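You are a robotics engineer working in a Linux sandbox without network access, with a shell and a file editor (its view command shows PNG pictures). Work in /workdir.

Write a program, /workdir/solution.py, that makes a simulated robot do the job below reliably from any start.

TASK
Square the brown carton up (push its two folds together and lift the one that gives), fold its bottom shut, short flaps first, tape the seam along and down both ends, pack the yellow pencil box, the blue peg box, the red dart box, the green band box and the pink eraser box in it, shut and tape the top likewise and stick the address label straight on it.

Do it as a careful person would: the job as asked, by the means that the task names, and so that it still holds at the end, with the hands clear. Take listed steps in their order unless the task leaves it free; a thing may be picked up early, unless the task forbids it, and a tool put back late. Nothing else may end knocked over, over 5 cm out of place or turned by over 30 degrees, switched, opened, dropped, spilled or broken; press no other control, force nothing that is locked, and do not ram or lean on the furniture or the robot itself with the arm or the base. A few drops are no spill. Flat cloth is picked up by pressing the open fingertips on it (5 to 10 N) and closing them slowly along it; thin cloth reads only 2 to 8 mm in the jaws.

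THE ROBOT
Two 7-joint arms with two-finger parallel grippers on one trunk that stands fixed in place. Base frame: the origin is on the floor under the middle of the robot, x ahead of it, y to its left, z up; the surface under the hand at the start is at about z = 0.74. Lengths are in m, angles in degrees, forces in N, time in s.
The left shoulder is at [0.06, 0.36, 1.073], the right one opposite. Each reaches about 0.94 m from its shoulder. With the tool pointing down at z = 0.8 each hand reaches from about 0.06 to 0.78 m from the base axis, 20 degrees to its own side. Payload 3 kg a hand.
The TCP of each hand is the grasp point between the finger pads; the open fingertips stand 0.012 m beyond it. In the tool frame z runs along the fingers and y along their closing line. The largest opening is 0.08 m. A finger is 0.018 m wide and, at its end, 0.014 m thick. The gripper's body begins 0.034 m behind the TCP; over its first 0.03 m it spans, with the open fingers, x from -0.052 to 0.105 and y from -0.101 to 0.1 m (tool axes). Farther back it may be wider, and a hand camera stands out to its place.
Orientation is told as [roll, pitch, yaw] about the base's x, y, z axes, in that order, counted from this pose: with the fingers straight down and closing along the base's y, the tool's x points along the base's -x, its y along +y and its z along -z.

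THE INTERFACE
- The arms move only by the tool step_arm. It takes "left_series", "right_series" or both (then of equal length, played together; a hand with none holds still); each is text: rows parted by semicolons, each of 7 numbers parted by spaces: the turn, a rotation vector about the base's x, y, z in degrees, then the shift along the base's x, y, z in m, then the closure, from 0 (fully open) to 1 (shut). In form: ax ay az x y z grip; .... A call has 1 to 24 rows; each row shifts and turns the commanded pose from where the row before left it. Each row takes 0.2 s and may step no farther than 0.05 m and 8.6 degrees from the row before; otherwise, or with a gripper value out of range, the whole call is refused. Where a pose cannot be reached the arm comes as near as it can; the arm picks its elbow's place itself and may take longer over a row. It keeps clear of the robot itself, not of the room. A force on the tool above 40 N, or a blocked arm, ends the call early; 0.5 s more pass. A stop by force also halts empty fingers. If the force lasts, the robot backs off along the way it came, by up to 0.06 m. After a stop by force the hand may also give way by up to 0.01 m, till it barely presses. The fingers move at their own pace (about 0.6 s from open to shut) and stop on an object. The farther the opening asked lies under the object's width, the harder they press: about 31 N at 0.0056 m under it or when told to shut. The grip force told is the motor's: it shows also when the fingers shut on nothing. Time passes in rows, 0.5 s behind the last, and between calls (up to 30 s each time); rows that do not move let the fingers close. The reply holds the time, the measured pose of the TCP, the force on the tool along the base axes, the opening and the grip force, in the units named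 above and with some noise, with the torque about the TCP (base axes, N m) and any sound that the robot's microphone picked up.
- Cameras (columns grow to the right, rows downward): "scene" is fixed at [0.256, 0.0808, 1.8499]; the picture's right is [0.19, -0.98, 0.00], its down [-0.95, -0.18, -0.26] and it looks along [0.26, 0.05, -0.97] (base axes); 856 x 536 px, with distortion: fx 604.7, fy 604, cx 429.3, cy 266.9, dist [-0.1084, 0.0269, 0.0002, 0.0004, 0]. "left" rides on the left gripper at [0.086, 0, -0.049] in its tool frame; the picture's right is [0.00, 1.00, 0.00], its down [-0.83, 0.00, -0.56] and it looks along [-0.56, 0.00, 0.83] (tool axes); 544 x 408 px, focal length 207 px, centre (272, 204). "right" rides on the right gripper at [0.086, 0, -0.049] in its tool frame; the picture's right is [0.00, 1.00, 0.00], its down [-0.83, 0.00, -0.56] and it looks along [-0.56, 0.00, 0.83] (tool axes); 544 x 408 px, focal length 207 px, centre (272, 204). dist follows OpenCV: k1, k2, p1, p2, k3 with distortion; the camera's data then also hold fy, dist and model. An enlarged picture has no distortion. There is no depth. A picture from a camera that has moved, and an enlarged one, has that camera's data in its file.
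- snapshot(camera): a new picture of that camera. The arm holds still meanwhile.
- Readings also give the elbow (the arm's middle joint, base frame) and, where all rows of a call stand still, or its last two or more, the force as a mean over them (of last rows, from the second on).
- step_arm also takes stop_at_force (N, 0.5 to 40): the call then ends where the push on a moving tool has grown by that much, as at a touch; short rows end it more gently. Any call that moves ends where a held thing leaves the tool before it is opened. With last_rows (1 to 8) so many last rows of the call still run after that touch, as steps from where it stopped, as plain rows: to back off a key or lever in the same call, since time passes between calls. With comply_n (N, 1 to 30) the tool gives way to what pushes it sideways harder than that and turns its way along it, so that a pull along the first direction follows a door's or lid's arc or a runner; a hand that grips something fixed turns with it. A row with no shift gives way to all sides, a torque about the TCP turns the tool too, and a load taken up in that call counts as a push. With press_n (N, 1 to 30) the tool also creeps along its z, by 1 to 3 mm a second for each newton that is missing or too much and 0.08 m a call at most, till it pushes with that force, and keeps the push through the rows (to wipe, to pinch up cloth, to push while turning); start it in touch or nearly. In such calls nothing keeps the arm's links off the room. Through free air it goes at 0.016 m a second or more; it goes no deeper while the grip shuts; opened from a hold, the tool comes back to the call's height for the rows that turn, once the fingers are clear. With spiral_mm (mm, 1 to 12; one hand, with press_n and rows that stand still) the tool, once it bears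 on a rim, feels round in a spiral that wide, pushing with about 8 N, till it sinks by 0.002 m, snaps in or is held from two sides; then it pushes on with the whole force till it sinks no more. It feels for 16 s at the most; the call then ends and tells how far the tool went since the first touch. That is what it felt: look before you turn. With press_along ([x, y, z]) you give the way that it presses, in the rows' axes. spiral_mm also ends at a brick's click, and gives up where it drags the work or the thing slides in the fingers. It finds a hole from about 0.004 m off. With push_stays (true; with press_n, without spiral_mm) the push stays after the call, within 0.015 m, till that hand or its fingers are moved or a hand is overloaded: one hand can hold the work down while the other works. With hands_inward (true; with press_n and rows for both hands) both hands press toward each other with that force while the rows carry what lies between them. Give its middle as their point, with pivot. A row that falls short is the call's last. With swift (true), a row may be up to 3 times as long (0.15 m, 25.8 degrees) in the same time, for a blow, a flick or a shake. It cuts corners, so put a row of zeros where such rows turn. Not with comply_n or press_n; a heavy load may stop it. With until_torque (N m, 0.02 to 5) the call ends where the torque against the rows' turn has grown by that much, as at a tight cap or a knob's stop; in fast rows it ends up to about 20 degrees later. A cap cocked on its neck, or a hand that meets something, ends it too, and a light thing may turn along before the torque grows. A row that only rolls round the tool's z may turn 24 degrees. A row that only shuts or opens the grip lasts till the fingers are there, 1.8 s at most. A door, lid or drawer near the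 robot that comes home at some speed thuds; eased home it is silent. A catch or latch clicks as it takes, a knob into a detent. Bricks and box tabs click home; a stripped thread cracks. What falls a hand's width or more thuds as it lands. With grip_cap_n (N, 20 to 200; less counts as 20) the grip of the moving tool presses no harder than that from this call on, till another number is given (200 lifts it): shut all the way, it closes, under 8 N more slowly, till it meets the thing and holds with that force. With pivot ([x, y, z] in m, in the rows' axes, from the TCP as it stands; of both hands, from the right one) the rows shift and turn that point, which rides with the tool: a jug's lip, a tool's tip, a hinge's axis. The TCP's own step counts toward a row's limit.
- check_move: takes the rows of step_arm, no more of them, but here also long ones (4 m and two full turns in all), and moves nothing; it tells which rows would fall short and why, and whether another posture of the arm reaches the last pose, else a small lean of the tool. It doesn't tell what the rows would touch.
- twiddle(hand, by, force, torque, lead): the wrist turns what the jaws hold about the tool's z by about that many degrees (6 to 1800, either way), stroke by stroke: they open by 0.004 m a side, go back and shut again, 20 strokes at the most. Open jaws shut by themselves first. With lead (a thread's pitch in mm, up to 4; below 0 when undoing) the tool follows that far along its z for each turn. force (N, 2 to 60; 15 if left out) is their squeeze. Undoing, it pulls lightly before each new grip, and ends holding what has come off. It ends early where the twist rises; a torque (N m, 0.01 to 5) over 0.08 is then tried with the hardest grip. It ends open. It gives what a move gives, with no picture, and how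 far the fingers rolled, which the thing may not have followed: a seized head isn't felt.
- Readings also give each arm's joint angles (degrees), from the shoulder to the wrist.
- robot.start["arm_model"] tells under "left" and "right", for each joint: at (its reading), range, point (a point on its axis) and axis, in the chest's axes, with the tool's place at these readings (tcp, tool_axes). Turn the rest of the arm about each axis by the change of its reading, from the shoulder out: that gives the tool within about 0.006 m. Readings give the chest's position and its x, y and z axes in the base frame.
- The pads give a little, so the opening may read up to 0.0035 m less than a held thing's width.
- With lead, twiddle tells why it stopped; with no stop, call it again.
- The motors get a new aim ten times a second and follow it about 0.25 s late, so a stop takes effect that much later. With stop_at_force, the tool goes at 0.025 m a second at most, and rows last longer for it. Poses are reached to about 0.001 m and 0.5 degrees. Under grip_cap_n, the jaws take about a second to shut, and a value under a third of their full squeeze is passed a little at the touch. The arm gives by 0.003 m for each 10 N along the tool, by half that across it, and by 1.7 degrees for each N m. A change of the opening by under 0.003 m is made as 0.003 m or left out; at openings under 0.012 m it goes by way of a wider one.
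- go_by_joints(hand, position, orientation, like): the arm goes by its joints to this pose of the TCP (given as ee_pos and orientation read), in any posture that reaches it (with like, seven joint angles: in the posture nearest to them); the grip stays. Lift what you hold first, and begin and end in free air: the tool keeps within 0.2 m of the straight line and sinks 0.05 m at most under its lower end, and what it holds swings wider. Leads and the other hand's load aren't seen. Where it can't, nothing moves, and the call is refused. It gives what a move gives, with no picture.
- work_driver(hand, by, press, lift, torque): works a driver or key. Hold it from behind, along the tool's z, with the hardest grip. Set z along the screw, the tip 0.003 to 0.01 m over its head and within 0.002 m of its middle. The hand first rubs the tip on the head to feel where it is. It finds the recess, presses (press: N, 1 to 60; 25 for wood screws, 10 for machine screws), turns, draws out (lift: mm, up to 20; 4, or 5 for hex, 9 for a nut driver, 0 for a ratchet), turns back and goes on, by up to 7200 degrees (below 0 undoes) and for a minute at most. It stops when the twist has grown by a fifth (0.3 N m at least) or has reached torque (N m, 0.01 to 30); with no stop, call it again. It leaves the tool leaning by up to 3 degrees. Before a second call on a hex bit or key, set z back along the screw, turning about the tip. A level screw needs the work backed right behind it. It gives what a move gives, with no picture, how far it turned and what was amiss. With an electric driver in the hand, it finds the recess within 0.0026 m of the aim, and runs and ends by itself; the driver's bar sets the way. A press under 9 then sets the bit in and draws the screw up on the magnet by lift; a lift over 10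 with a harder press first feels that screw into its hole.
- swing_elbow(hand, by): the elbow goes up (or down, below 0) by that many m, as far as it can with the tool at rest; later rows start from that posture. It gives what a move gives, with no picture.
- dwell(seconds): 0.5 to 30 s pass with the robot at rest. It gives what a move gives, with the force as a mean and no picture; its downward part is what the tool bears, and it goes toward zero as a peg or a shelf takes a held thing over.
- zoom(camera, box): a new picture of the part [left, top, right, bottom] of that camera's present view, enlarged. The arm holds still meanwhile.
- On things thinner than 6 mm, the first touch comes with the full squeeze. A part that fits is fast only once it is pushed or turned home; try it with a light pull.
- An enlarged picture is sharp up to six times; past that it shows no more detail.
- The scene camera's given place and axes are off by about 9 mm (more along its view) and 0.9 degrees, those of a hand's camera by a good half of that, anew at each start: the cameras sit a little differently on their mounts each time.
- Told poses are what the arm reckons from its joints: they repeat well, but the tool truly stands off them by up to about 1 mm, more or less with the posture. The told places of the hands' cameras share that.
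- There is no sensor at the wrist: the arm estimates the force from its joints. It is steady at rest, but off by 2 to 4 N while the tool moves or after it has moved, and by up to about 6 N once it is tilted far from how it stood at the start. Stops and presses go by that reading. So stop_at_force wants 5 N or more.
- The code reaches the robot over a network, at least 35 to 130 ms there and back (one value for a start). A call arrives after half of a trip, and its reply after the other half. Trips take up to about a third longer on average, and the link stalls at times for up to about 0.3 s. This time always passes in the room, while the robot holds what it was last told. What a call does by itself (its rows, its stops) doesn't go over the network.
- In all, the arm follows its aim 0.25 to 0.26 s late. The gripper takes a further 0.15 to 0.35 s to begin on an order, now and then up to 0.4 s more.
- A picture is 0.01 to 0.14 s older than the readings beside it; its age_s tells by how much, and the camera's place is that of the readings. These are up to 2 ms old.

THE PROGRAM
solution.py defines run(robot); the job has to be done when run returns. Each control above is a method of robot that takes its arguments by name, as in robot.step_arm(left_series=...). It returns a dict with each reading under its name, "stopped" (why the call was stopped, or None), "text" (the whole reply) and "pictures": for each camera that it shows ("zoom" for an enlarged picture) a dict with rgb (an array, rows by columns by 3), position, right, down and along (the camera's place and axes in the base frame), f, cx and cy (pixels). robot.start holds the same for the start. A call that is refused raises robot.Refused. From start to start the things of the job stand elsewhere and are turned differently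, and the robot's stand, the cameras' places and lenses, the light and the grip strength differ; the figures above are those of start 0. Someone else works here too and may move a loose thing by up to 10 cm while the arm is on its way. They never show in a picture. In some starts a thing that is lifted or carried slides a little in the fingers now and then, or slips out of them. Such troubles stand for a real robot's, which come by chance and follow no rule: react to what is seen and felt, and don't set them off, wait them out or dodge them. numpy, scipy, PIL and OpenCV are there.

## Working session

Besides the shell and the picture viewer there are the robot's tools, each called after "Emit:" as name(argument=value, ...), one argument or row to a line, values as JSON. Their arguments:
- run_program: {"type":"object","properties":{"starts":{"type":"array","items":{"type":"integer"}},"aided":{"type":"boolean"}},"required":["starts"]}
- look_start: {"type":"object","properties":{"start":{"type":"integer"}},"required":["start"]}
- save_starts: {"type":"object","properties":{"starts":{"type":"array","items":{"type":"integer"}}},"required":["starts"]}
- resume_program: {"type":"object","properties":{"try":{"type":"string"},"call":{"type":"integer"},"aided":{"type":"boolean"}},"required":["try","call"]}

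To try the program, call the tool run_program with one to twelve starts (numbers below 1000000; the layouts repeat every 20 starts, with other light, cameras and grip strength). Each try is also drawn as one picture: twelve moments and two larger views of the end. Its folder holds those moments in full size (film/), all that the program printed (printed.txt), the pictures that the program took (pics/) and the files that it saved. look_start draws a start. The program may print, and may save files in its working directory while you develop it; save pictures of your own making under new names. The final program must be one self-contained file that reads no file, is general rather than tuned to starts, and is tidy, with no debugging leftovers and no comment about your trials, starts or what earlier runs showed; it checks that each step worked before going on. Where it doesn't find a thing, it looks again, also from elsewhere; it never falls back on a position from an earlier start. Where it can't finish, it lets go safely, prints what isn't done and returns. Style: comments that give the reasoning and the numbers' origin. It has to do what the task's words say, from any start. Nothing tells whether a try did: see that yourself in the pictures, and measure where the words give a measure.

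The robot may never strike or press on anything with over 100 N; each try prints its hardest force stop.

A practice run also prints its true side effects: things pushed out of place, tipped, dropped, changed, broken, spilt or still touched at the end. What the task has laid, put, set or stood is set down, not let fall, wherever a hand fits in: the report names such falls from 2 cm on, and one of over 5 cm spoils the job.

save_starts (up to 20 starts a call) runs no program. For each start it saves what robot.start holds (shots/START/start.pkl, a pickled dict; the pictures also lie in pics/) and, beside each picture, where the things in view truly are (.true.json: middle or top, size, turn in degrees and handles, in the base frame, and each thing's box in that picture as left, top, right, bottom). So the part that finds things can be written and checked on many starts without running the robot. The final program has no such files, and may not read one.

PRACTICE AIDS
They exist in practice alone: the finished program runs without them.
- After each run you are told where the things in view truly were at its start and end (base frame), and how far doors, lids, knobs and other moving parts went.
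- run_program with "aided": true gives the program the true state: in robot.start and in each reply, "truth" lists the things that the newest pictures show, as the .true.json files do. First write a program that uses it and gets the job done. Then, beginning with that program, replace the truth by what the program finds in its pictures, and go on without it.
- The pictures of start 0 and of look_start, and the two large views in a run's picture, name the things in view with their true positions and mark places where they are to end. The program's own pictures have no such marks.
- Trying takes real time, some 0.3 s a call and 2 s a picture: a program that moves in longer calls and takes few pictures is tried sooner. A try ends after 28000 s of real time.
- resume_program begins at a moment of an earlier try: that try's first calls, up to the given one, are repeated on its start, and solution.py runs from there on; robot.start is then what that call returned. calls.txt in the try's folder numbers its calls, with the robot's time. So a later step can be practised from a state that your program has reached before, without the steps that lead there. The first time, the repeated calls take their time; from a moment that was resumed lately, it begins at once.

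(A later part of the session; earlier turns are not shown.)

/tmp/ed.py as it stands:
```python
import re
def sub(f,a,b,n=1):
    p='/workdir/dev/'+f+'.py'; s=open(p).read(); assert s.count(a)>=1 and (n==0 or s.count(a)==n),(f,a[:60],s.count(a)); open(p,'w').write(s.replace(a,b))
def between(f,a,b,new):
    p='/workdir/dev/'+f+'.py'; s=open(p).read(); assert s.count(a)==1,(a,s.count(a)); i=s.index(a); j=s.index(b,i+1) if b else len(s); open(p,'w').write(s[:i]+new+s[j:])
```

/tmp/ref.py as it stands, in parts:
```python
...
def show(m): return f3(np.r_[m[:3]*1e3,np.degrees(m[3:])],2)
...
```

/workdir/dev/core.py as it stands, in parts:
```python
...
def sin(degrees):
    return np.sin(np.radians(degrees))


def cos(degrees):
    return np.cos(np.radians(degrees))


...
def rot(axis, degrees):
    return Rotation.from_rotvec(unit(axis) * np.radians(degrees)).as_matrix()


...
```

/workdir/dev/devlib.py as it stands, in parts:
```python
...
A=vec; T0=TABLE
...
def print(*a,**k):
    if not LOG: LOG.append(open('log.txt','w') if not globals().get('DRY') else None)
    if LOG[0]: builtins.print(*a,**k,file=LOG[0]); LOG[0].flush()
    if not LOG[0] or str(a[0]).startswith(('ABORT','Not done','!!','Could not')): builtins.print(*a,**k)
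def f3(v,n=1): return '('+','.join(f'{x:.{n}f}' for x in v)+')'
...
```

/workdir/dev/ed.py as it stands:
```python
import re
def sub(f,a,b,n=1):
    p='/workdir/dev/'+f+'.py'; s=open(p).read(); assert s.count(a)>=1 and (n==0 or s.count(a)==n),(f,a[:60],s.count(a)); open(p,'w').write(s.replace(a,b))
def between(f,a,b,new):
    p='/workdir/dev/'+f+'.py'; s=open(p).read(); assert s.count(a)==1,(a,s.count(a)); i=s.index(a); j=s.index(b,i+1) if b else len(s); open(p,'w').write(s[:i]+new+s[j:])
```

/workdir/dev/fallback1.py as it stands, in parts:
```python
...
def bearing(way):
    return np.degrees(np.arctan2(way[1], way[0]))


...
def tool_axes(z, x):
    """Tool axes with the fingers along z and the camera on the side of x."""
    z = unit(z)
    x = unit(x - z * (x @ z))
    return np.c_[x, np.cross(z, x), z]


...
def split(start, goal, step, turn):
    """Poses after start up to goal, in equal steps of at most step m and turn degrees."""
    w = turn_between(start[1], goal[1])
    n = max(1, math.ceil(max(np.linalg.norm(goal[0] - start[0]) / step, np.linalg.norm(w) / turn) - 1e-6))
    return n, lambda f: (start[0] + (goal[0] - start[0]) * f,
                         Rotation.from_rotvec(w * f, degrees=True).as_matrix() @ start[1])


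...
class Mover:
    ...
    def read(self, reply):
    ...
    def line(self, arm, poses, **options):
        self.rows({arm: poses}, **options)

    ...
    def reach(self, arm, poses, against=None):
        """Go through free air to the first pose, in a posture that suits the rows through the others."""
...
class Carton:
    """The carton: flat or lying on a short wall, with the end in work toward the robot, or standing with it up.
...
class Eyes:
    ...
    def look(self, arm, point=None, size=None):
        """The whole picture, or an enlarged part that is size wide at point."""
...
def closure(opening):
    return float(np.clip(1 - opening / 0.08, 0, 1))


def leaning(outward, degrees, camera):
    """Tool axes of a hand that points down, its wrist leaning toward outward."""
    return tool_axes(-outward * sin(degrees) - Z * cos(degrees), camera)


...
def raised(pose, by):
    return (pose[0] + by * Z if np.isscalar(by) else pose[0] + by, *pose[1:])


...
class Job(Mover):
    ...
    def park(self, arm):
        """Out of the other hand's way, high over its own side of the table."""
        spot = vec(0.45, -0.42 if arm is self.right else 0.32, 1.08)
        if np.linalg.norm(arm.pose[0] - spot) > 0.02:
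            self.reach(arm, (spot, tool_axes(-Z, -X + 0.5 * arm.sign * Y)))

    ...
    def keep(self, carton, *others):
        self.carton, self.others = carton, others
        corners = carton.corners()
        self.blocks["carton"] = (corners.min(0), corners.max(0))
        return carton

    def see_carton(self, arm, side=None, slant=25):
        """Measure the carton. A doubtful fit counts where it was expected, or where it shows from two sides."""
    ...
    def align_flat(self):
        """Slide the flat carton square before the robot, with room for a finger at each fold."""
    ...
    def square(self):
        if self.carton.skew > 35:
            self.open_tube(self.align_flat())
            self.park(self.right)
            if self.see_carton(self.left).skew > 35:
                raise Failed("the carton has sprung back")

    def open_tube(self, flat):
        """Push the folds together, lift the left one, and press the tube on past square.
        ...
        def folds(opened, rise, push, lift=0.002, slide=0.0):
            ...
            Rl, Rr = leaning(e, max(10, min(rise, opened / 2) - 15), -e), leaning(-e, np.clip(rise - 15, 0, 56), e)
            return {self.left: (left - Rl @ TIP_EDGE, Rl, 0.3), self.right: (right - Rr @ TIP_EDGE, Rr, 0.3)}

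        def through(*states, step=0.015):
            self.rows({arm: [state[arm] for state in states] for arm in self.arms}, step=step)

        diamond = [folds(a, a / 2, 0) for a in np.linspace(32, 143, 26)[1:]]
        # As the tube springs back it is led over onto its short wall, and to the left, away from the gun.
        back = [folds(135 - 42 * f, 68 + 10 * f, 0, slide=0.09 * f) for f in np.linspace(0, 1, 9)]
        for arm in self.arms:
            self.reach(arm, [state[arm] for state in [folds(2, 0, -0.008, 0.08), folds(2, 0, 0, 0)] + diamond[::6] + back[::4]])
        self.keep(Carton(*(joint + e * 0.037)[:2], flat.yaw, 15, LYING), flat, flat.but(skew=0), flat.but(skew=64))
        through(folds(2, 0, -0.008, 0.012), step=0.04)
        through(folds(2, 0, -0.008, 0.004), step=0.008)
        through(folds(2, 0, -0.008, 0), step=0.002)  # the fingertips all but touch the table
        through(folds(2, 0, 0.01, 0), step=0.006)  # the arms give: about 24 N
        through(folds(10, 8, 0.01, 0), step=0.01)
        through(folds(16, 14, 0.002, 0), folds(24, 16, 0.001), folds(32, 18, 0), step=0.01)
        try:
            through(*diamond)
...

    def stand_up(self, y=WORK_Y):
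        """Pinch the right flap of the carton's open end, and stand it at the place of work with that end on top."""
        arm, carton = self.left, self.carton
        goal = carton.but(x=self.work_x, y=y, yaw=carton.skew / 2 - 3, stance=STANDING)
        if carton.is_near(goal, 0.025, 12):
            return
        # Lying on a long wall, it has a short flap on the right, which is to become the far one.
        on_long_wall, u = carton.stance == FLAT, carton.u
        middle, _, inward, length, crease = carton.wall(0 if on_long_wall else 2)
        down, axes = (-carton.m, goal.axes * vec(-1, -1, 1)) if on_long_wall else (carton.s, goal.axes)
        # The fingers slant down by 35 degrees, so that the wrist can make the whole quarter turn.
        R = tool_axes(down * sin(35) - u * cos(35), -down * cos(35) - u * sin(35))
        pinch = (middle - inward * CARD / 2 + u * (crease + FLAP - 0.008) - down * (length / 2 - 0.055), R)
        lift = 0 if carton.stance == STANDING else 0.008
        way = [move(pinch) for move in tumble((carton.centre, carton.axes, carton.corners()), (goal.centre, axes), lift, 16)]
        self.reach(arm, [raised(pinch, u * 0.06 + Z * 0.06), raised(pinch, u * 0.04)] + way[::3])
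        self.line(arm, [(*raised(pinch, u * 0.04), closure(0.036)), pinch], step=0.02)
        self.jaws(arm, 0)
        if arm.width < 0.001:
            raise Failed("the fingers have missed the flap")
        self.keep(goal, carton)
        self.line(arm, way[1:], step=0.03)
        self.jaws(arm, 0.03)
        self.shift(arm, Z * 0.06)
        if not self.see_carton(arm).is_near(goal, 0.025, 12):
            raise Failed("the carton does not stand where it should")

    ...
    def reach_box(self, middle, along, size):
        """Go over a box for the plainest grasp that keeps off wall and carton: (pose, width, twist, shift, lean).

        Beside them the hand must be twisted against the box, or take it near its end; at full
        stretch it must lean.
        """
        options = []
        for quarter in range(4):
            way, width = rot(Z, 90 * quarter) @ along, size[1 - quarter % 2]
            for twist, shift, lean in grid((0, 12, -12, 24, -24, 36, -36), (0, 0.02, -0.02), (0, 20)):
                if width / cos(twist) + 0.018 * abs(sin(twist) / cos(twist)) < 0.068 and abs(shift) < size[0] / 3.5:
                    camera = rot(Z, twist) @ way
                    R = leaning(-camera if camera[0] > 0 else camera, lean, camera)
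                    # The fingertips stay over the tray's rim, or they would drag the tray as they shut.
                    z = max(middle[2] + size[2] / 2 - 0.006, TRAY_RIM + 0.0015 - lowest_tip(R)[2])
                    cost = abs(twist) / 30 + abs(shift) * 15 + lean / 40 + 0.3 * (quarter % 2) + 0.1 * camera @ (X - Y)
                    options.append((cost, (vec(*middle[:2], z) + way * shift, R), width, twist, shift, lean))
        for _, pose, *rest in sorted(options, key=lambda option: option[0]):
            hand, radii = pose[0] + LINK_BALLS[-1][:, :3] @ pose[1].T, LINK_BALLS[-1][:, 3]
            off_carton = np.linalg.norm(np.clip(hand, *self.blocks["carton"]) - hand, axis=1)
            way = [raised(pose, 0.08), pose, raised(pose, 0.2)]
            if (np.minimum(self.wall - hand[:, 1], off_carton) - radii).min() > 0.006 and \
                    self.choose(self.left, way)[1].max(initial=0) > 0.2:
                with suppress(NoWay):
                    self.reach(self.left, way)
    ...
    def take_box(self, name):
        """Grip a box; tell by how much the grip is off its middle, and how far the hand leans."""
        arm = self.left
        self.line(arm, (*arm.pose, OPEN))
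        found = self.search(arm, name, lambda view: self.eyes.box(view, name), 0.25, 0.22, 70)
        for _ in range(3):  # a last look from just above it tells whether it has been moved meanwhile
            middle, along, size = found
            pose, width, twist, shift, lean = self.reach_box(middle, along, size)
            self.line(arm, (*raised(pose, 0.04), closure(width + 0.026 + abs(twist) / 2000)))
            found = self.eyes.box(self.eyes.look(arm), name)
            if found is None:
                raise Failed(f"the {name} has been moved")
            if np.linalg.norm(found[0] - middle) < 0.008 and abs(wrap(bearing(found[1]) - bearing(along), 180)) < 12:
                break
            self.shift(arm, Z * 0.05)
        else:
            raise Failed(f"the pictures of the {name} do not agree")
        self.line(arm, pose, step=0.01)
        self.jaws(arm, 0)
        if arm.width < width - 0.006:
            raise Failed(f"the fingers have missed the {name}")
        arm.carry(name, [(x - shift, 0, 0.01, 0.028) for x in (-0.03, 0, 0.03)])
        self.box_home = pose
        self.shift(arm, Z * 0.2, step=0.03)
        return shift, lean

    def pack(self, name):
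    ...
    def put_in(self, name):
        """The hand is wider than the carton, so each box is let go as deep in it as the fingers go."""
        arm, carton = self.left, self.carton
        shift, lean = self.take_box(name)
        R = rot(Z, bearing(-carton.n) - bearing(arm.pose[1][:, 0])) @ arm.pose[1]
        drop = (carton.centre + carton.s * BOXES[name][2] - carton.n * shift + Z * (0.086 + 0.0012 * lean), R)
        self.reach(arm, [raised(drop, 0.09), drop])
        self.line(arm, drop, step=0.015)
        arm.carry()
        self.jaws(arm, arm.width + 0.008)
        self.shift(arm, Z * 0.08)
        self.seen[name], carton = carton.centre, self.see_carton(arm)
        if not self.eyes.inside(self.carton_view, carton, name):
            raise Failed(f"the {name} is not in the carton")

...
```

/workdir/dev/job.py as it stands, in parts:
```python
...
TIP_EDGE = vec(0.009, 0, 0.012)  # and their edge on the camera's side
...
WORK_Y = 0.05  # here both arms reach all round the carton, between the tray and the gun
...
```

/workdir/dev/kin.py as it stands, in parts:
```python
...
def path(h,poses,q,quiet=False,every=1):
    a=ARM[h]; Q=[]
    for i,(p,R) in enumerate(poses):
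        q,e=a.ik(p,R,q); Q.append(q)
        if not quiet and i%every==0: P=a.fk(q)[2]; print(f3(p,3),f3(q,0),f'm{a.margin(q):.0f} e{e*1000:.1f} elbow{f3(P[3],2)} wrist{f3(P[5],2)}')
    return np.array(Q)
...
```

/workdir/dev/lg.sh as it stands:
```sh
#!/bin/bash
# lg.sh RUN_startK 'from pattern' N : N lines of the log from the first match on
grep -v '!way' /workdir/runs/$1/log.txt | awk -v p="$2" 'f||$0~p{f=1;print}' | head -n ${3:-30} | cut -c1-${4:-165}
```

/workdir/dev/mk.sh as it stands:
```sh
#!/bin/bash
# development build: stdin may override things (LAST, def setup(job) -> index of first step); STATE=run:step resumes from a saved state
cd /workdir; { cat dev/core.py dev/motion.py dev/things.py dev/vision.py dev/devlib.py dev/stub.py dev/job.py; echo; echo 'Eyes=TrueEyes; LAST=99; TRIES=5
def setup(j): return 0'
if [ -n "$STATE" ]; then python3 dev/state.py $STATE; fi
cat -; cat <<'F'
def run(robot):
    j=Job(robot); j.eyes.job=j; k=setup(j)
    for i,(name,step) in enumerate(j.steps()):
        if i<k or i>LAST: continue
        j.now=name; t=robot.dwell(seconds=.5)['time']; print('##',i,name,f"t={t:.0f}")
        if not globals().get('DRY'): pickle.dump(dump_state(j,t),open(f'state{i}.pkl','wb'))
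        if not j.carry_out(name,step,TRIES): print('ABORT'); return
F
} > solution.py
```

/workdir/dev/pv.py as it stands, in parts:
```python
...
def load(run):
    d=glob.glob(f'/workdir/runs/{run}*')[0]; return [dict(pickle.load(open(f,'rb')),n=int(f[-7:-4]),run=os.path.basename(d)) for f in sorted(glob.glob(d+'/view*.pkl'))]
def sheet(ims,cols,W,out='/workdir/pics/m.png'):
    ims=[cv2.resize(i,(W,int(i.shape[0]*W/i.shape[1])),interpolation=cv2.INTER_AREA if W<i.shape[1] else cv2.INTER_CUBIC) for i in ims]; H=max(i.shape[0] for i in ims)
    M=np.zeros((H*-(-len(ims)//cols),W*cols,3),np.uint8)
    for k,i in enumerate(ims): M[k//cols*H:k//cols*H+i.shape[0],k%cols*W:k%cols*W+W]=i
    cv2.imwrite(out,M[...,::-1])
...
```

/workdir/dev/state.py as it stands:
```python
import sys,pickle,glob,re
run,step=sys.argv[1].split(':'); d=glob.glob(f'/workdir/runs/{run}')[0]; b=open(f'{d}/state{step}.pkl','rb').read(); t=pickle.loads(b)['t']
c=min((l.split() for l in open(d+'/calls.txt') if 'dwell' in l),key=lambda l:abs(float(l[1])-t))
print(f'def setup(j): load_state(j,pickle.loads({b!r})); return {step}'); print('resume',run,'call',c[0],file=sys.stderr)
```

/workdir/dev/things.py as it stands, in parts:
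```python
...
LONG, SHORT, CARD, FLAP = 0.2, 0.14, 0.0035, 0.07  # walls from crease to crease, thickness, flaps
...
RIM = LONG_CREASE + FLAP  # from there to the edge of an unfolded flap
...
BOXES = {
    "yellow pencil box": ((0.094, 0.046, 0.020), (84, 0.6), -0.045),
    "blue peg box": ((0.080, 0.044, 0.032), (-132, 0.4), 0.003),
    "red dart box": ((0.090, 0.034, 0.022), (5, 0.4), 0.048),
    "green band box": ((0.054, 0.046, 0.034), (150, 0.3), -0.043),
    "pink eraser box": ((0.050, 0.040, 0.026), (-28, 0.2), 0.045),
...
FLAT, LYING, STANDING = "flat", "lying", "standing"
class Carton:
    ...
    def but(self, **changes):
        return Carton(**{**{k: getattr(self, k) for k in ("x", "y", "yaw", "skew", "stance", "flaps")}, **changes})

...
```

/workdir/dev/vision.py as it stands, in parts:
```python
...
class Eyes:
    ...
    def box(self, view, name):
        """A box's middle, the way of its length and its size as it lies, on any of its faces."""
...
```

Emit:
resume_program(
  try="093_start107",
  call=40,
  aided=true,
)

```text
start 107: the program ran to its end; ended at 104 s after 9 calls; force stops 0; side effects: none; picture: runs/096_start107/film.png
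truly, at the start (base frame, m): brown carton middle [0.45, 0.091, 0.742], turned -80.0 degrees; yellow pencil box middle [0.485, 0.352, 0.754], turned 102.0 degrees; brown carton inside top [0.411, 0.084, 0.813], turned -80.0 degrees; blue peg box middle [0.569, 0.367, 0.76], turned 102.0 degrees; red dart box middle [0.652, 0.388, 0.755], turned 102.0 degrees; green band box middle [0.497, 0.466, 0.761], turned 102.0 degrees; pink eraser box middle [0.594, 0.487, 0.757], turned 102.0 degrees; address label middle [0.543, -0.426, 0.815], turned -89.0 degrees; carton leaflet middle [0.808, 0.023, 0.873], turned -90.0 degrees; brown carton back top flap middle [0.554, -0.034, 0.751], turned to 0.0 degrees (shut 90.0, open 0.0); brown carton back wall middle [0.474, -0.047, 0.751], turned to 178.0 degrees (shut 90.0, open 0.0); brown carton front top flap middle [0.531, 0.104, 0.742], turned to 0.0 degrees (shut 90.0, open 0.0); grey stock tray middle [0.559, 0.416, 0.746], turned 102.0 degrees; brown carton left top flap middle [0.522, 0.133, 0.748], turned to 0.0 degrees (shut 90.0, open 0.0); brown carton left wall middle [0.445, 0.121, 0.748], turned to 2.0 degrees (shut 90.0, open 0.0); brown carton back bottom flap middle [0.394, -0.061, 0.751], turned to 0.0 degrees (shut 90.0, open 0.0)
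truly, at the end (base frame, m): brown carton middle [0.467, 0.158, 0.82], turned -88.0 degrees; yellow pencil box middle [0.485, 0.352, 0.754], turned 102.0 degrees; brown carton inside top [0.429, 0.101, 0.865], turned -88.0 degrees; blue peg box middle [0.569, 0.367, 0.76], turned 102.0 degrees; red dart box middle [0.652, 0.388, 0.755], turned 102.0 degrees; green band box middle [0.497, 0.466, 0.761], turned 102.0 degrees; pink eraser box middle [0.594, 0.487, 0.757], turned 102.0 degrees; address label middle [0.543, -0.426, 0.815], turned -89.0 degrees; brown carton left wall middle [0.467, 0.149, 0.902], turned to 51.3 degrees (shut 90.0, open 0.0); brown carton left top flap middle [0.544, 0.152, 0.902], turned to 0.0 degrees (shut 90.0, open 0.0); brown carton left bottom flap middle [0.39, 0.147, 0.902], turned to 0.0 degrees (shut 90.0, open 0.0); brown carton back wall middle [0.471, 0.016, 0.823], turned to 128.7 degrees (shut 90.0, open 0.0); brown carton front top flap middle [0.548, 0.161, 0.82], turned to 0.1 degrees (shut 90.0, open 0.0); brown carton front bottom flap middle [0.385, 0.156, 0.82], turned to 0.1 degrees (shut 90.0, open 0.0); brown carton back bottom flap middle [0.39, 0.013, 0.823], turned to 0.1 degrees (shut 90.0, open 0.0); brown carton back top flap middle [0.552, 0.018, 0.823], turned to 0.0 degrees (shut 90.0, open 0.0)
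truly, parts that move: brown carton back top flap turns from 90 (shut) to 0 (open) degrees: 0 at the start, 0 to 0 on the way, 0 at the end; brown carton back wall turns from 90 (shut) to 0 (open) degrees: 178 at the start, 45 to 178 on the way, 128.7 at the end; brown carton front top flap turns from 90 (shut) to 0 (open) degrees: 0 at the start, 0 to 0.1 on the way, 0.1 at the end; brown carton left top flap turns from 90 (shut) to 0 (open) degrees: 0 at the start, 0 to 0 on the way, 0 at the end; brown carton left wall turns from 90 (shut) to 0 (open) degrees: 2 at the start, 2 to 135 on the way, 51.3 at the end; brown carton back bottom flap turns from 90 (shut) to 0 (open) degrees: 0 at the start, 0 to 0.1 on the way, 0.1 at the end; brown carton left bottom flap turns from 90 (shut) to 0 (open) degrees: 0 at the start, 0 to 0 on the way, 0 at the end; brown carton front bottom flap turns from 90 (shut) to 0 (open) degrees: 0 at the start, 0 to 0.1 on the way, 0.1 at the end
```

```bash
cd /workdir; dev/lg.sh 096_start107 . 50
```

```text
[back] |L (467,170,947) e(0.0,0.0,0.0) F(0.7,-0.2,0.1) w56.0 |R (472,-42,775) e(0.0,0.0,0.0) F(0.1,0.9,1.9) w56.0
    {'left wall': 51.3, 'right wall': 51.3, 'back wall': 128.7} [[0.467, 0.158, 0.82], -88.0, 51]
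[r] |L (467,170,947) e(0.0,0.0,0.0) F(0.8,-0.2,-0.1) w56.0 |R (474,-77,774) e(1.1,0.0,-0.5) F(0.8,1.2,1.4) w56.0
    {'left wall': 51.3, 'back wall': 128.7, 'right wall': 51.3} [[0.467, 0.158, 0.82], -88.0, 51]
[l] |L (466,205,947) e(-0.9,0.2,0.2) F(1.0,0.2,0.7) w56.0 |R (473,-77,774) e(1.0,0.2,-0.5) F(0.7,1.3,1.5) w56.0
    {'left wall': 51.3, 'back wall': 128.7, 'right wall': 51.3} [[0.467, 0.158, 0.82], -88.0, 51]
[up] |L (466,256,947) e(-0.6,0.5,0.1) F(0.8,0.6,1.4) w56.0 |R (473,-127,914) e(0.6,-0.1,-0.4) F(-0.1,1.7,1.2) w56.0
    {'left wall': 51.3, 'back wall': 128.7} [[0.467, 0.158, 0.82], -88.0, 51]
```

```bash
cd /workdir; cat > /tmp/s107.txt <<'E'
LAST=0; TRIES=2
_setup=setup
def setup(j):
    sc=j.see_carton; j.see_carton=lambda *a:None; k=_setup(j); del j.see_carton
    for a in j.arms: a.pose=a.measured; a.grip=.3
    j.now='square'; e=Y; L=lambda t:(j.show(t),j.look(A(.47,.08,.85),.5))
    L('143'); return 2
E
STATE=094_start107:1 dev/mk.sh < /tmp/s107.txt
```

```text
resume 094_start107 call 19
```

Emit:
resume_program(
  try="093_start107",
  call=39,
  aided=true,
)

```text
start 107: the program ran to its end; ended at 95 s after 3 calls; force stops 0; side effects: kit carton is still touched; kit carton back is still touched; picture: runs/097_start107/film.png
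truly, at the start (base frame, m): brown carton middle [0.45, 0.091, 0.742], turned -80.0 degrees; yellow pencil box middle [0.485, 0.352, 0.754], turned 102.0 degrees; brown carton inside top [0.411, 0.084, 0.813], turned -80.0 degrees; blue peg box middle [0.569, 0.367, 0.76], turned 102.0 degrees; red dart box middle [0.652, 0.388, 0.755], turned 102.0 degrees; green band box middle [0.497, 0.466, 0.761], turned 102.0 degrees; pink eraser box middle [0.594, 0.487, 0.757], turned 102.0 degrees; address label middle [0.543, -0.426, 0.815], turned -89.0 degrees; carton leaflet middle [0.808, 0.023, 0.873], turned -90.0 degrees; brown carton back top flap middle [0.554, -0.034, 0.751], turned to 0.0 degrees (shut 90.0, open 0.0); brown carton back wall middle [0.474, -0.047, 0.751], turned to 178.0 degrees (shut 90.0, open 0.0); brown carton front top flap middle [0.531, 0.104, 0.742], turned to 0.0 degrees (shut 90.0, open 0.0); grey stock tray middle [0.559, 0.416, 0.746], turned 102.0 degrees; brown carton left top flap middle [0.522, 0.133, 0.748], turned to 0.0 degrees (shut 90.0, open 0.0); brown carton left wall middle [0.445, 0.121, 0.748], turned to 2.0 degrees (shut 90.0, open 0.0); brown carton back bottom flap middle [0.394, -0.061, 0.751], turned to 0.0 degrees (shut 90.0, open 0.0)
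truly, at the end (base frame, m): brown carton middle [0.47, 0.069, 0.838], turned -88.0 degrees; yellow pencil box middle [0.485, 0.352, 0.754], turned 102.0 degrees; blue peg box middle [0.569, 0.367, 0.76], turned 102.0 degrees; red dart box middle [0.652, 0.388, 0.755], turned 102.0 degrees; green band box middle [0.497, 0.466, 0.761], turned 102.0 degrees; pink eraser box middle [0.594, 0.487, 0.757], turned 102.0 degrees; address label middle [0.543, -0.426, 0.815], turned -89.0 degrees; brown carton left wall middle [0.47, 0.054, 0.996], turned to 135.0 degrees (shut 90.0, open 0.0); brown carton right wall middle [0.472, 0.006, 0.8], turned to 135.0 degrees (shut 90.0, open 0.0); brown carton back wall middle [0.472, -0.008, 0.958], turned to 45.0 degrees (shut 90.0, open 0.0); brown carton left top flap middle [0.547, 0.057, 0.996], turned to 0.0 degrees (shut 90.0, open 0.0); brown carton left bottom flap middle [0.393, 0.052, 0.996], turned to 0.0 degrees (shut 90.0, open 0.0); brown carton right top flap middle [0.549, 0.008, 0.8], turned to 0.0 degrees (shut 90.0, open 0.0); brown carton right bottom flap middle [0.394, 0.004, 0.8], turned to 0.0 degrees (shut 90.0, open 0.0); brown carton back top flap middle [0.553, -0.006, 0.958], turned to 0.0 degrees (shut 90.0, open 0.0); brown carton back bottom flap middle [0.391, -0.011, 0.958], turned to 0.1 degrees (shut 90.0, open 0.0)
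truly, parts that move: brown carton back top flap turns from 90 (shut) to 0 (open) degrees: 0 at the start, 0 to 0 on the way, 0 at the end; brown carton back wall turns from 90 (shut) to 0 (open) degrees: 178 at the start, 45 to 178 on the way, 45 at the end; brown carton front top flap turns from 90 (shut) to 0 (open) degrees: 0 at the start, 0 to 0.1 on the way, 0.1 at the end; brown carton left top flap turns from 90 (shut) to 0 (open) degrees: 0 at the start, 0 to 0 on the way, 0 at the end; brown carton left wall turns from 90 (shut) to 0 (open) degrees: 2 at the start, 2 to 135 on the way, 135 at the end; brown carton back bottom flap turns from 90 (shut) to 0 (open) degrees: 0 at the start, 0 to 0.1 on the way, 0.1 at the end; brown carton left bottom flap turns from 90 (shut) to 0 (open) degrees: 0 at the start, 0 to 0 on the way, 0 at the end; brown carton front bottom flap turns from 90 (shut) to 0 (open) degrees: 0 at the start, 0 to 0.1 on the way, 0.1 at the end
```

```bash
cd /workdir; dev/lg.sh 097_start107 . 50; grep -h '^\[143\|^\[back' runs/08[0-4]*/log.txt | cut -c1-150
```

```text
[143] |L (469,106,937) e(0.0,0.0,0.0) F(1.5,8.0,3.4) w56.0 |R (474,-46,872) e(0.0,0.0,0.0) F(0.9,-7.5,4.0) w56.0
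    {'left wall': 135.0, 'right wall': 135.0, 'back wall': 45.0} [[0.47, 0.069, 0.838], -88.0, 77]
[143] |L (474,182,938) e(1.7,5.6,3.1) F(0.8,12.4,6.1) w56.1 |R (465,26,869) e(0.4,-6.2,-2.3) F(-2.3,-17.2,-9.8) w56.1
[143] |L (489,41,937) e(0.2,3.3,2.1) F(-1.7,9.9,4.0) w56.0 |R (498,-110,872) e(0.8,-3.8,1.0) F(1.4,-11.8,2.3) w56.0
[143] |L (510,52,937) e(0.9,2.8,2.2) F(0.9,5.4,4.5) w55.9 |R (508,-99,871) e(0.1,-4.0,0.0) F(2.2,-6.3,0.1) w55.9
[143] |L (474,34,937) e(1.3,2.6,1.9) F(-1.2,7.8,4.2) w56.1 |R (470,-116,871) e(0.4,-3.3,0.1) F(-1.5,-8.6,2.3) w55.9
[143] |L (470,54,937) e(0.6,2.9,1.9) F(3.0,8.8,3.5) w55.9 |R (469,-97,872) e(0.4,-3.2,0.6) F(2.0,-8.8,-1.9) w55.9
[143] |L (470,186,937) e(1.6,2.4,2.4) F(-0.2,3.9,5.2) w56.1 |R (463,36,871) e(0.6,-3.0,0.1) F(-1.2,-9.3,-2.8) w56.1
[143] |L (493,39,938) e(2.2,6.0,3.6) F(0.9,13.6,5.7) w56.0 |R (495,-117,868) e(0.6,-6.0,-3.0) F(2.1,-15.4,-7.9) w56.0
[143] |L (511,55,938) e(1.7,6.2,3.2) F(0.4,14.1,7.5) w56.2 |R (506,-101,869) e(0.9,-5.8,-2.1) F(2.4,-11.8,-9.3) w55.9
[143] |L (473,38,938) e(2.4,5.7,2.6) F(-0.1,13.0,4.6) w55.9 |R (469,-117,868) e(-0.9,-5.4,-2.6) F(-2.0,-13.3,-7.0) w55.9
[143] |L (472,147,938) e(1.5,5.7,3.0) F(2.1,8.4,3.7) w55.9 |R (470,-8,869) e(0.6,-5.7,-2.4) F(-0.9,-10.8,-3.8) w55.9
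[143 open [135.0] front ([0.067, 0.84], 74, -90.0)] |L (470,110,937) e(0.9,5.4,2.3) F(0.6,14.4,6.7) w56.0 |R (471,-46,868) e(1.1,-6.2,-3.2) F(-2.2,-14
[143] |L (470,110,937) e(0.9,5.4,2.3) F(0.6,14.4,6.7) w56.0 |R (471,-46,868) e(1.1,-6.2,-3.2) F(-2.2,-14.7,-5.0) w56.0
[143] |L (475,39,930) e(2.6,7.0,3.5) F(0.1,16.4,6.8) w55.9 |R (468,-119,864) e(-0.0,-7.2,-2.4) F(-0.6,-17.2,-7.4) w55.9
[back] |L (474,99,940) e(-0.3,0.0,0.4) F(0.5,0.8,0.9) w55.9 |R (468,-113,769) e(-0.2,-0.3,-0.3) F(0.9,-2.2,0.2) w55.9
[143] |L (471,150,930) e(1.9,7.7,3.1) F(2.1,14.7,6.1) w55.9 |R (470,-10,872) e(1.1,-8.3,-3.3) F(-3.6,-16.4,-5.4) w55.9
[back] |L (469,210,942) e(-0.1,0.6,2.7) F(1.8,1.4,4.6) w55.9 |R (470,-7,779) e(0.6,-4.2,-0.1) F(-1.8,-7.3,6.8) w55.9
[143] |L (472,62,938) e(2.1,7.8,3.2) F(2.7,18.3,6.6) w55.9 |R (470,-97,874) e(0.9,-6.8,-2.7) F(2.6,-17.2,-9.4) w55.9
[back] |L (470,122,949) e(0.2,0.6,1.6) F(2.0,2.3,1.8) w55.9 |R (469,-93,779) e(0.1,-1.6,-0.5) F(4.2,-3.9,0.6) w55.9
[143] |L (469,109,938) e(1.3,5.8,3.1) F(1.0,15.7,7.1) w56.0 |R (471,-47,868) e(0.7,-5.6,-3.1) F(-1.0,-14.1,-5.6) w56.0
[back] |L (466,171,949) e(0.1,0.7,1.6) F(0.4,3.1,3.8) w56.0 |R (471,-44,774) e(0.3,-1.5,-0.3) F(-0.9,-4.9,4.8) w56.0
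[143] |L (472,187,937) e(1.3,6.6,2.5) F(-1.3,13.5,5.5) w55.9 |R (470,30,867) e(1.1,-6.2,-3.8) F(-2.0,-17.2,-8.2) w55.9
[back] |L (472,248,949) e(-0.1,0.7,2.0) F(-0.5,-0.5,2.5) w55.9 |R (469,34,774) e(0.1,-1.5,-0.9) F(-1.2,-7.5,-1.8) w55.9
[143] |L (489,95,938) e(1.1,5.8,2.9) F(2.4,11.8,3.1) w56.1 |R (492,-61,868) e(1.3,-6.0,-3.1) F(-1.5,-12.1,-7.1) w56.1
[back] |L (486,156,948) e(0.1,0.3,1.0) F(3.0,-0.5,1.3) w56.1 |R (490,-57,774) e(0.1,-1.1,-0.3) F(1.1,-1.2,3.4) w56.1
[143] |L (527,186,938) e(2.1,5.8,3.2) F(-0.1,9.1,7.1) w56.1 |R (520,30,868) e(0.8,-6.0,-3.6) F(2.3,-10.9,-7.1) w56.1
[back] |L (528,248,949) e(0.6,0.7,1.3) F(0.9,-2.1,4.3) w56.1 |R (519,35,775) e(-0.2,-0.2,0.1) F(1.8,-1.4,1.2) w56.1
[143] |L (471,132,938) e(1.5,6.2,2.8) F(-1.2,18.0,8.1) w55.9 |R (468,-24,868) e(0.1,-5.7,-3.3) F(-0.9,-14.4,-8.7) w55.9
[back] |L (470,195,948) e(0.0,1.3,1.1) F(-0.4,3.9,3.7) w56.2 |R (468,-20,774) e(-0.7,-0.6,-0.5) F(1.0,-3.9,-0.8) w55.9
[143] |L (469,142,936) e(0.1,3.2,1.4) F(1.2,9.0,5.6) w56.0 |R (471,-9,872) e(2.0,-3.8,0.6) F(0.9,-12.8,0.8) w56.0
[back] |L (468,207,947) e(-0.4,0.4,0.0) F(0.9,2.4,2.2) w56.0 |R (469,-7,774) e(-0.2,-0.3,-0.8) F(0.7,-3.3,-0.7) w56.0
[143] |L (470,58,937) e(0.7,3.0,1.9) F(0.5,3.2,8.2) w56.1 |R (470,-93,872) e(0.7,-3.6,0.7) F(-1.1,-11.2,-0.7) w56.1
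[back] |L (470,123,949) e(0.1,0.7,1.5) F(1.2,-1.8,4.2) w56.1 |R (469,-91,774) e(-0.2,-0.4,-0.6) F(1.5,-4.4,0.1) w56.1
```

```bash
cd /workdir; cat > /tmp/e1.py <<'E'
exec(open('/workdir/dev/ed.py').read())
sub('job','''        if self.carton.skew > 35:
            self.open_tube(self.align_flat())
            self.park(self.right)
            if self.see_carton(self.left).skew > 35:''','''        if self.carton.skew > 45:
            self.open_tube(self.align_flat())
            self.park(self.right)
            if self.see_carton(self.left).skew > 45:''')
sub('job','''        back = [folds(135 - 42 * f, 68 + 10 * f, 0, slide=0.09 * f) for f in np.linspace(0, 1, 9)]''',
'''        # The slide comes early, while the spring still holds it between the fingers.
        back = [folds(135 - 42 * f, 68 + 10 * f, 0, slide=0.09 * min(1, 1.6 * f)) for f in np.linspace(0, 1, 9)]''')
sub('job','''        self.keep(Carton(*(joint + e * 0.037)[:2], flat.yaw, 15, LYING), flat, flat.but(skew=0), flat.but(skew=64))''',
'''        self.keep(Carton(*(joint + e * 0.045)[:2], flat.yaw, 18, LYING), Carton(*(joint + e * 0.07)[:2], flat.yaw, 36, LYING),
                  flat, flat.but(skew=0), flat.but(skew=64))''')
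sub('job','''    def stand_up(self, y=WORK_Y):
        """Pinch the right flap of the carton's open end, and stand it at the place of work with that end on top."""
''','''    def prop_up(self):
        """A tube that has been jolted sags under its own weight. A light push on its upper fold rights it."""
        arm, carton = self.left, self.carton
        e, R = -carton.m, leaning(-carton.m, 10, carton.m)
        foot = carton.centre + carton.s * LONG / 2 + e * SHORT / 2
        arc = [(foot + e * (LONG * cos(a) + CARD) + Z * (LONG * sin(a) - 0.01) - R @ TIP_EDGE, R, 0.3)
               for a in np.linspace(90 - carton.skew, 84, 6)]
        arc = [raised(arc[0], e * 0.02 + Z * 0.05), raised(arc[0], e * 0.015)] + arc + [raised(arc[-1], e * 0.03 + Z * 0.02)]
        self.reach(arm, arc)
        self.keep(Carton(*(foot - e * 0.06)[:2], carton.yaw, 18, LYING), carton)
        self.line(arm, arc[1:], step=0.008)
        self.see_carton(arm)

    def stand_up(self, y=WORK_Y):
        """Pinch the right flap of the carton's open end, and stand it at the place of work with that end on top."""
        if self.carton.stance == LYING and self.carton.skew > 26:
            self.prop_up()
''')
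E
python3 /tmp/e1.py; cat > /tmp/s107.txt <<'E'
LAST=3; TRIES=2
_setup=setup
def setup(j):
    sc=j.see_carton; j.see_carton=lambda *a:None; k=_setup(j); del j.see_carton
    for a in j.arms: a.pose=a.measured; a.grip=closure(a.width)
    j.keep(Carton(.468,.10,0,35,LYING)); j.now='x'; j.see_carton(j.left); return 2
E
STATE=094_start107:1 dev/mk.sh < /tmp/s107.txt
```

```text
resume 094_start107 call 19
```

Emit:
resume_program(
  try="093_start107",
  call=46,
  aided=true,
)

```text
start 107: the program ran to its end; ended at 227 s after 58 calls; force stops 0; side effects: none; picture: runs/098_start107/film.png
truly, at the start (base frame, m): brown carton middle [0.45, 0.091, 0.742], turned -80.0 degrees; yellow pencil box middle [0.485, 0.352, 0.754], turned 102.0 degrees; brown carton inside top [0.411, 0.084, 0.813], turned -80.0 degrees; blue peg box middle [0.569, 0.367, 0.76], turned 102.0 degrees; red dart box middle [0.652, 0.388, 0.755], turned 102.0 degrees; green band box middle [0.497, 0.466, 0.761], turned 102.0 degrees; pink eraser box middle [0.594, 0.487, 0.757], turned 102.0 degrees; address label middle [0.543, -0.426, 0.815], turned -89.0 degrees; carton leaflet middle [0.808, 0.023, 0.873], turned -90.0 degrees; brown carton back top flap middle [0.554, -0.034, 0.751], turned to 0.0 degrees (shut 90.0, open 0.0); brown carton back wall middle [0.474, -0.047, 0.751], turned to 178.0 degrees (shut 90.0, open 0.0); brown carton front top flap middle [0.531, 0.104, 0.742], turned to 0.0 degrees (shut 90.0, open 0.0); grey stock tray middle [0.559, 0.416, 0.746], turned 102.0 degrees; brown carton left top flap middle [0.522, 0.133, 0.748], turned to 0.0 degrees (shut 90.0, open 0.0); brown carton left wall middle [0.445, 0.121, 0.748],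 turned to 2.0 degrees (shut 90.0, open 0.0); brown carton back bottom flap middle [0.394, -0.061, 0.751], turned to 0.0 degrees (shut 90.0, open 0.0)
truly, at the end (base frame, m): brown carton middle [0.477, 0.134, 0.856], turned -179.0 degrees; yellow pencil box middle [0.485, 0.352, 0.754], turned 102.0 degrees; brown carton inside top [0.478, 0.062, 0.896], turned -179.0 degrees; blue peg box middle [0.569, 0.367, 0.76], turned 102.0 degrees; red dart box middle [0.652, 0.388, 0.755], turned 102.0 degrees; green band box middle [0.497, 0.466, 0.761], turned 102.0 degrees; pink eraser box middle [0.594, 0.487, 0.757], turned 102.0 degrees; address label middle [0.543, -0.426, 0.815], turned -89.0 degrees; brown carton front bottom flap middle [0.477, 0.108, 0.927], turned to 46.3 degrees (shut 90.0, open 0.0); brown carton back bottom flap middle [0.478, 0.016, 0.927], turned to 46.1 degrees (shut 90.0, open 0.0); brown carton right bottom flap middle [0.411, 0.061, 0.9], turned to 86.6 degrees (shut 90.0, open 0.0); brown carton left bottom flap middle [0.544, 0.064, 0.9], turned to 86.6 degrees (shut 90.0, open 0.0); brown carton back wall middle [0.478, -0.01, 0.856], turned to 90.4 degrees (shut 90.0, open 0.0); brown carton right wall middle [0.376, 0.06, 0.856], turned to 89.6 degrees (shut 90.0, open 0.0); brown carton left wall middle [0.579, 0.064, 0.856], turned to 89.6 degrees (shut 90.0, open 0.0); red tape gun middle [0.474, -0.252, 0.769], turned 1.0 degrees
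truly, parts that move: brown carton back top flap turns from 90 (shut) to 0 (open) degrees: 0 at the start, -0.1 to 0 on the way, -0.1 at the end; brown carton back wall turns from 90 (shut) to 0 (open) degrees: 178 at the start, 90.3 to 178 on the way, 90.4 at the end; brown carton front top flap turns from 90 (shut) to 0 (open) degrees: 0 at the start, -0.1 to 2.1 on the way, -0.1 at the end; brown carton left top flap turns from 90 (shut) to 0 (open) degrees: 0 at the start, 0 to 0 on the way, 0 at the end; brown carton left wall turns from 90 (shut) to 0 (open) degrees: 2 at the start, 2 to 89.6 on the way, 89.6 at the end; brown carton back bottom flap turns from 90 (shut) to 0 (open) degrees: 0 at the start, -1.3 to 87.4 on the way, 46.1 at the end; brown carton left bottom flap turns from 90 (shut) to 0 (open) degrees: 0 at the start, 0 to 108.4 on the way, 86.6 at the end; brown carton front bottom flap turns from 90 (shut) to 0 (open) degrees: 0.1 at the start, -1.4 to 87.2 on the way, 46.3 at the end
```

```bash
cd /workdir; dev/lg.sh 098_start107 . 50
```

```text
   lying (0.468,0.087) d(-0,-13) yaw 1.8 skew 38.6 (5,0,1,1) q0.70 err (-1.3,-0.4) -0.0 0.0 (5,0,1,0)
## 2 stand it bottom up t=113
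   lying (0.471,0.048) d(1,14) yaw 1.8 skew 14.8 (-0,1,1,-1) q0.78 err (0.5,-0.9) 0.1 -0.0 
[pinch] |L (365,-15,884) e(0.1,0.5,0.2) F(-0.4,1.3,2.5) w3.2
[stood] |L (502,-18,964) e(-0.3,-0.6,0.2) F(0.7,-0.5,-0.1) w3.2
   standing (0.467,0.048) d(-3,-2) yaw 4.3 skew 13.2 (1,-0,1,-0) q0.76 err (-0.9,-2.2) -0.1 0.3 
## 3 fold the bottom shut t=157
[short] |L (507,79,894) e(0.0,-1.0,3.6) F(-2.7,-0.6,10.4) w0.0
   standing (0.470,0.059) d(3,11) yaw 2.6 skew 3.3 (1,54,1,-2) q0.80 err (-1.8,-2.3) 0.0 0.3 
[short] |L (435,68,896) e(1.8,-0.8,5.1) F(1.6,0.9,12.3) w0.0
   standing (0.469,0.058) d(-1,-1) yaw 2.5 skew 3.3 (55,55,-0,-1) q0.79 err (-0.6,-2.5) -0.1 -0.1 
[held] |L (468,91,912) e(-0.3,-0.6,1.2) F(0.3,2.3,4.1) w70.0
[36] |L (468,91,912) e(-0.1,0.1,1.2) F(1.2,2.1,3.6) w70.4 |R (538,21,971) e(0.6,-0.2,3.6) F(0.3,-1.3,8.8) w0.0
[90] |R (537,51,921) e(0.9,-1.0,1.8) F(2.0,1.5,6.2) w0.0
   standing (0.475,0.060) d(5,2) yaw 2.2 skew 0.0 (85,85,46,-2) q0.69 err (0.4,-2.2) 0.1 -2.5 
[90] |L (401,61,921) e(-0.0,-0.7,2.8) F(0.0,1.8,8.4) w0.0
   standing (0.477,0.060) d(2,-1) yaw 0.9 skew 0.0 (85,85,48,44) q0.75 err (-0.8,-2.3) -0.2 -0.7 
```

```bash
cd /workdir; ls runs/093_start108/pics/*.png | xargs -n1 basename | tr '\n' ' ' | sed 's/.png//g'; echo 'LAST=15; TRIES=5' | dev/mk.sh
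```

```text
000_left 000_right 000_scene 003_right 006_right 008_right 011_right 013_left 016_left 018_left 021_left 024_zoom 035_zoom 058_zoom 071_zoom 078_zoom 086_zoom 104_zoom 113_zoom 119_zoom 121_zoom 125_right 135_zoom 138_right 142_right 155_zoom 158_zoom 164_zoom 166_zoom 169_right 179_zoom 182_right 186_right 198_zoom 202_zoom 207_zoom 209_zoom 213_right 222_zoom 225_right 229_right 233_right 255_right 279_zoom 281_zoom 284_zoom 300_zoom 314_zoom 317_zoom 322_left 337_zoom 340_zoom 343_left 355_zoom 358_zoom 361_left 373_zoom 376_zoom 379_left 391_zoom 395_zoom 398_left 409_zoom 412_zoom 416_left 427_zoom 433_zoom 440_zoom 455_zoom 464_zoom 469_zoom 471_zoom 474_right 478_right 483_right 502_right 526_zoom 528_zoom 532_zoom 537_zoom 562_zoom 
```

```bash
cd /workdir; python3 - <<'E'
import sys; sys.path.insert(0,'dev'); from pv import *
d='runs/093_start108/pics/'
fs=[d+n+'.png' for n in '314_zoom 317_zoom 322_left 337_zoom 355_zoom 373_zoom 391_zoom 409_zoom 427_zoom'.split()]
sheet([tag(cv2.imread(f)[...,::-1],os.path.basename(f)) for f in fs],3,400)
E
```

```text
(no output)
```

View /workdir/pics/m.png

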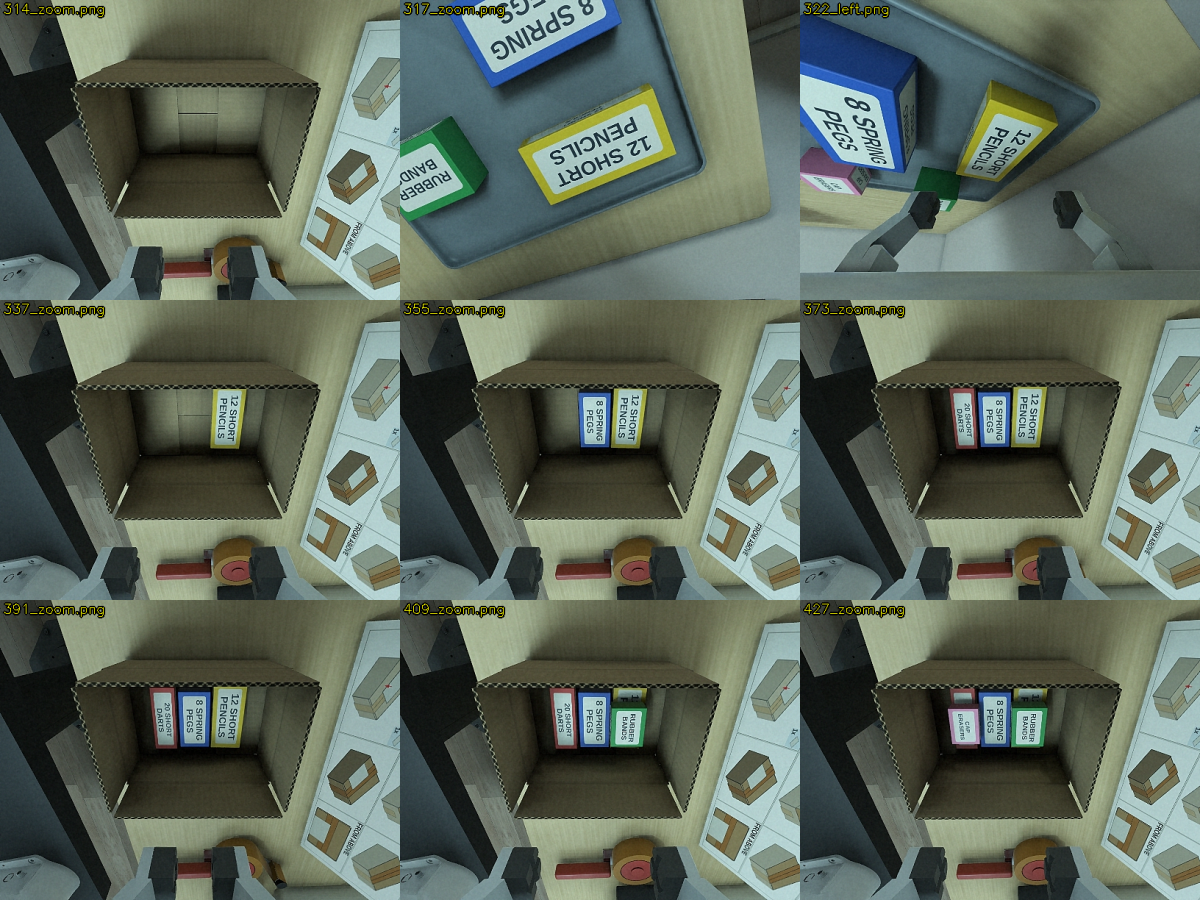

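```bash
cd /workdir; grep -H -E '^   -?[0-9.]+ -?[0-9.]+ (20|0)\.0$' runs/*/log.txt | awk '{print $1,$2,$3,$4}' | grep ' 20.0$' | head; python3 - <<'E'
import json
for n in ('322_left','343_left'):
    print(json.load(open(f'/workdir/runs/093_start108/pics/{n}.json')))
E
```

```text
runs/073_start2/log.txt: -12.0 0.0 20.0
{'position': [0.3212, 0.3959, 0.8256], 'right': [-0.4688, 0.8833, 0.0016], 'down': [0.5204, 0.2747, 0.8085], 'along': [0.7138, 0.3798, -0.5885], 'f': 206.9, 'cx': 272.0, 'cy': 204.0, 'age_s': 0.029}
{'position': [0.3241, 0.3505, 0.8588], 'right': [-0.068, 0.9977, 0.0022], 'down': [0.8242, 0.0549, 0.5637], 'along': [0.5623, 0.0402, -0.8259], 'f': 206.9, 'cx': 272.0, 'cy': 204.0, 'age_s': 0.037}
```

```bash
cd /workdir; cat > /tmp/e1.py <<'E'
exec(open('/workdir/dev/ed.py').read())
sub('job','''        shift, lean = self.take_box(name)
        R = rot(Z, bearing(-carton.n) - bearing(arm.pose[1][:, 0])) @ arm.pose[1]
        drop = (carton.centre + carton.s * BOXES[name][2] - carton.n * shift + Z * (0.086 + 0.0012 * lean), R)
''','''        shift, lean = self.take_box(name)
        # The hand stands upright, with its body 0.004 m over the flaps, however it leant to take the box.
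        drop = (carton.centre + carton.s * BOXES[name][2] - carton.n * shift + Z * (RIM - 0.03), tool_axes(-Z, -carton.n))
''')
sub('job','''        shift, lean = self.take_box(name)
''','''        shift = self.take_box(name)
''')
sub('job','''        """Grip a box; tell by how much the grip is off its middle, and how far the hand leans."""''','''        """Grip a box; tell by how much the grip is off its middle."""''')
sub('job','''        return shift, lean
''','''        return shift
''')
sub('job','''            pose, width, twist, shift, lean = self.reach_box(middle, along, size)
            print("  ", twist, shift, lean)  # DEV
''','''            pose, width, twist, shift = self.reach_box(middle, along, size)
            print("  ", twist, shift, f3(pose[1][:, 2], 2))  # DEV
''')
sub('job','''(pose, width, twist, shift, lean).''','''(pose, width, twist, shift).''')
sub('job','''R), width, twist, shift, lean))''','''R), width, twist, shift))''')
E
python3 /tmp/e1.py; python3 -c "print(.0455+.07-.03)"; dev/mk.sh </dev/null
```

```text
0.0855
```

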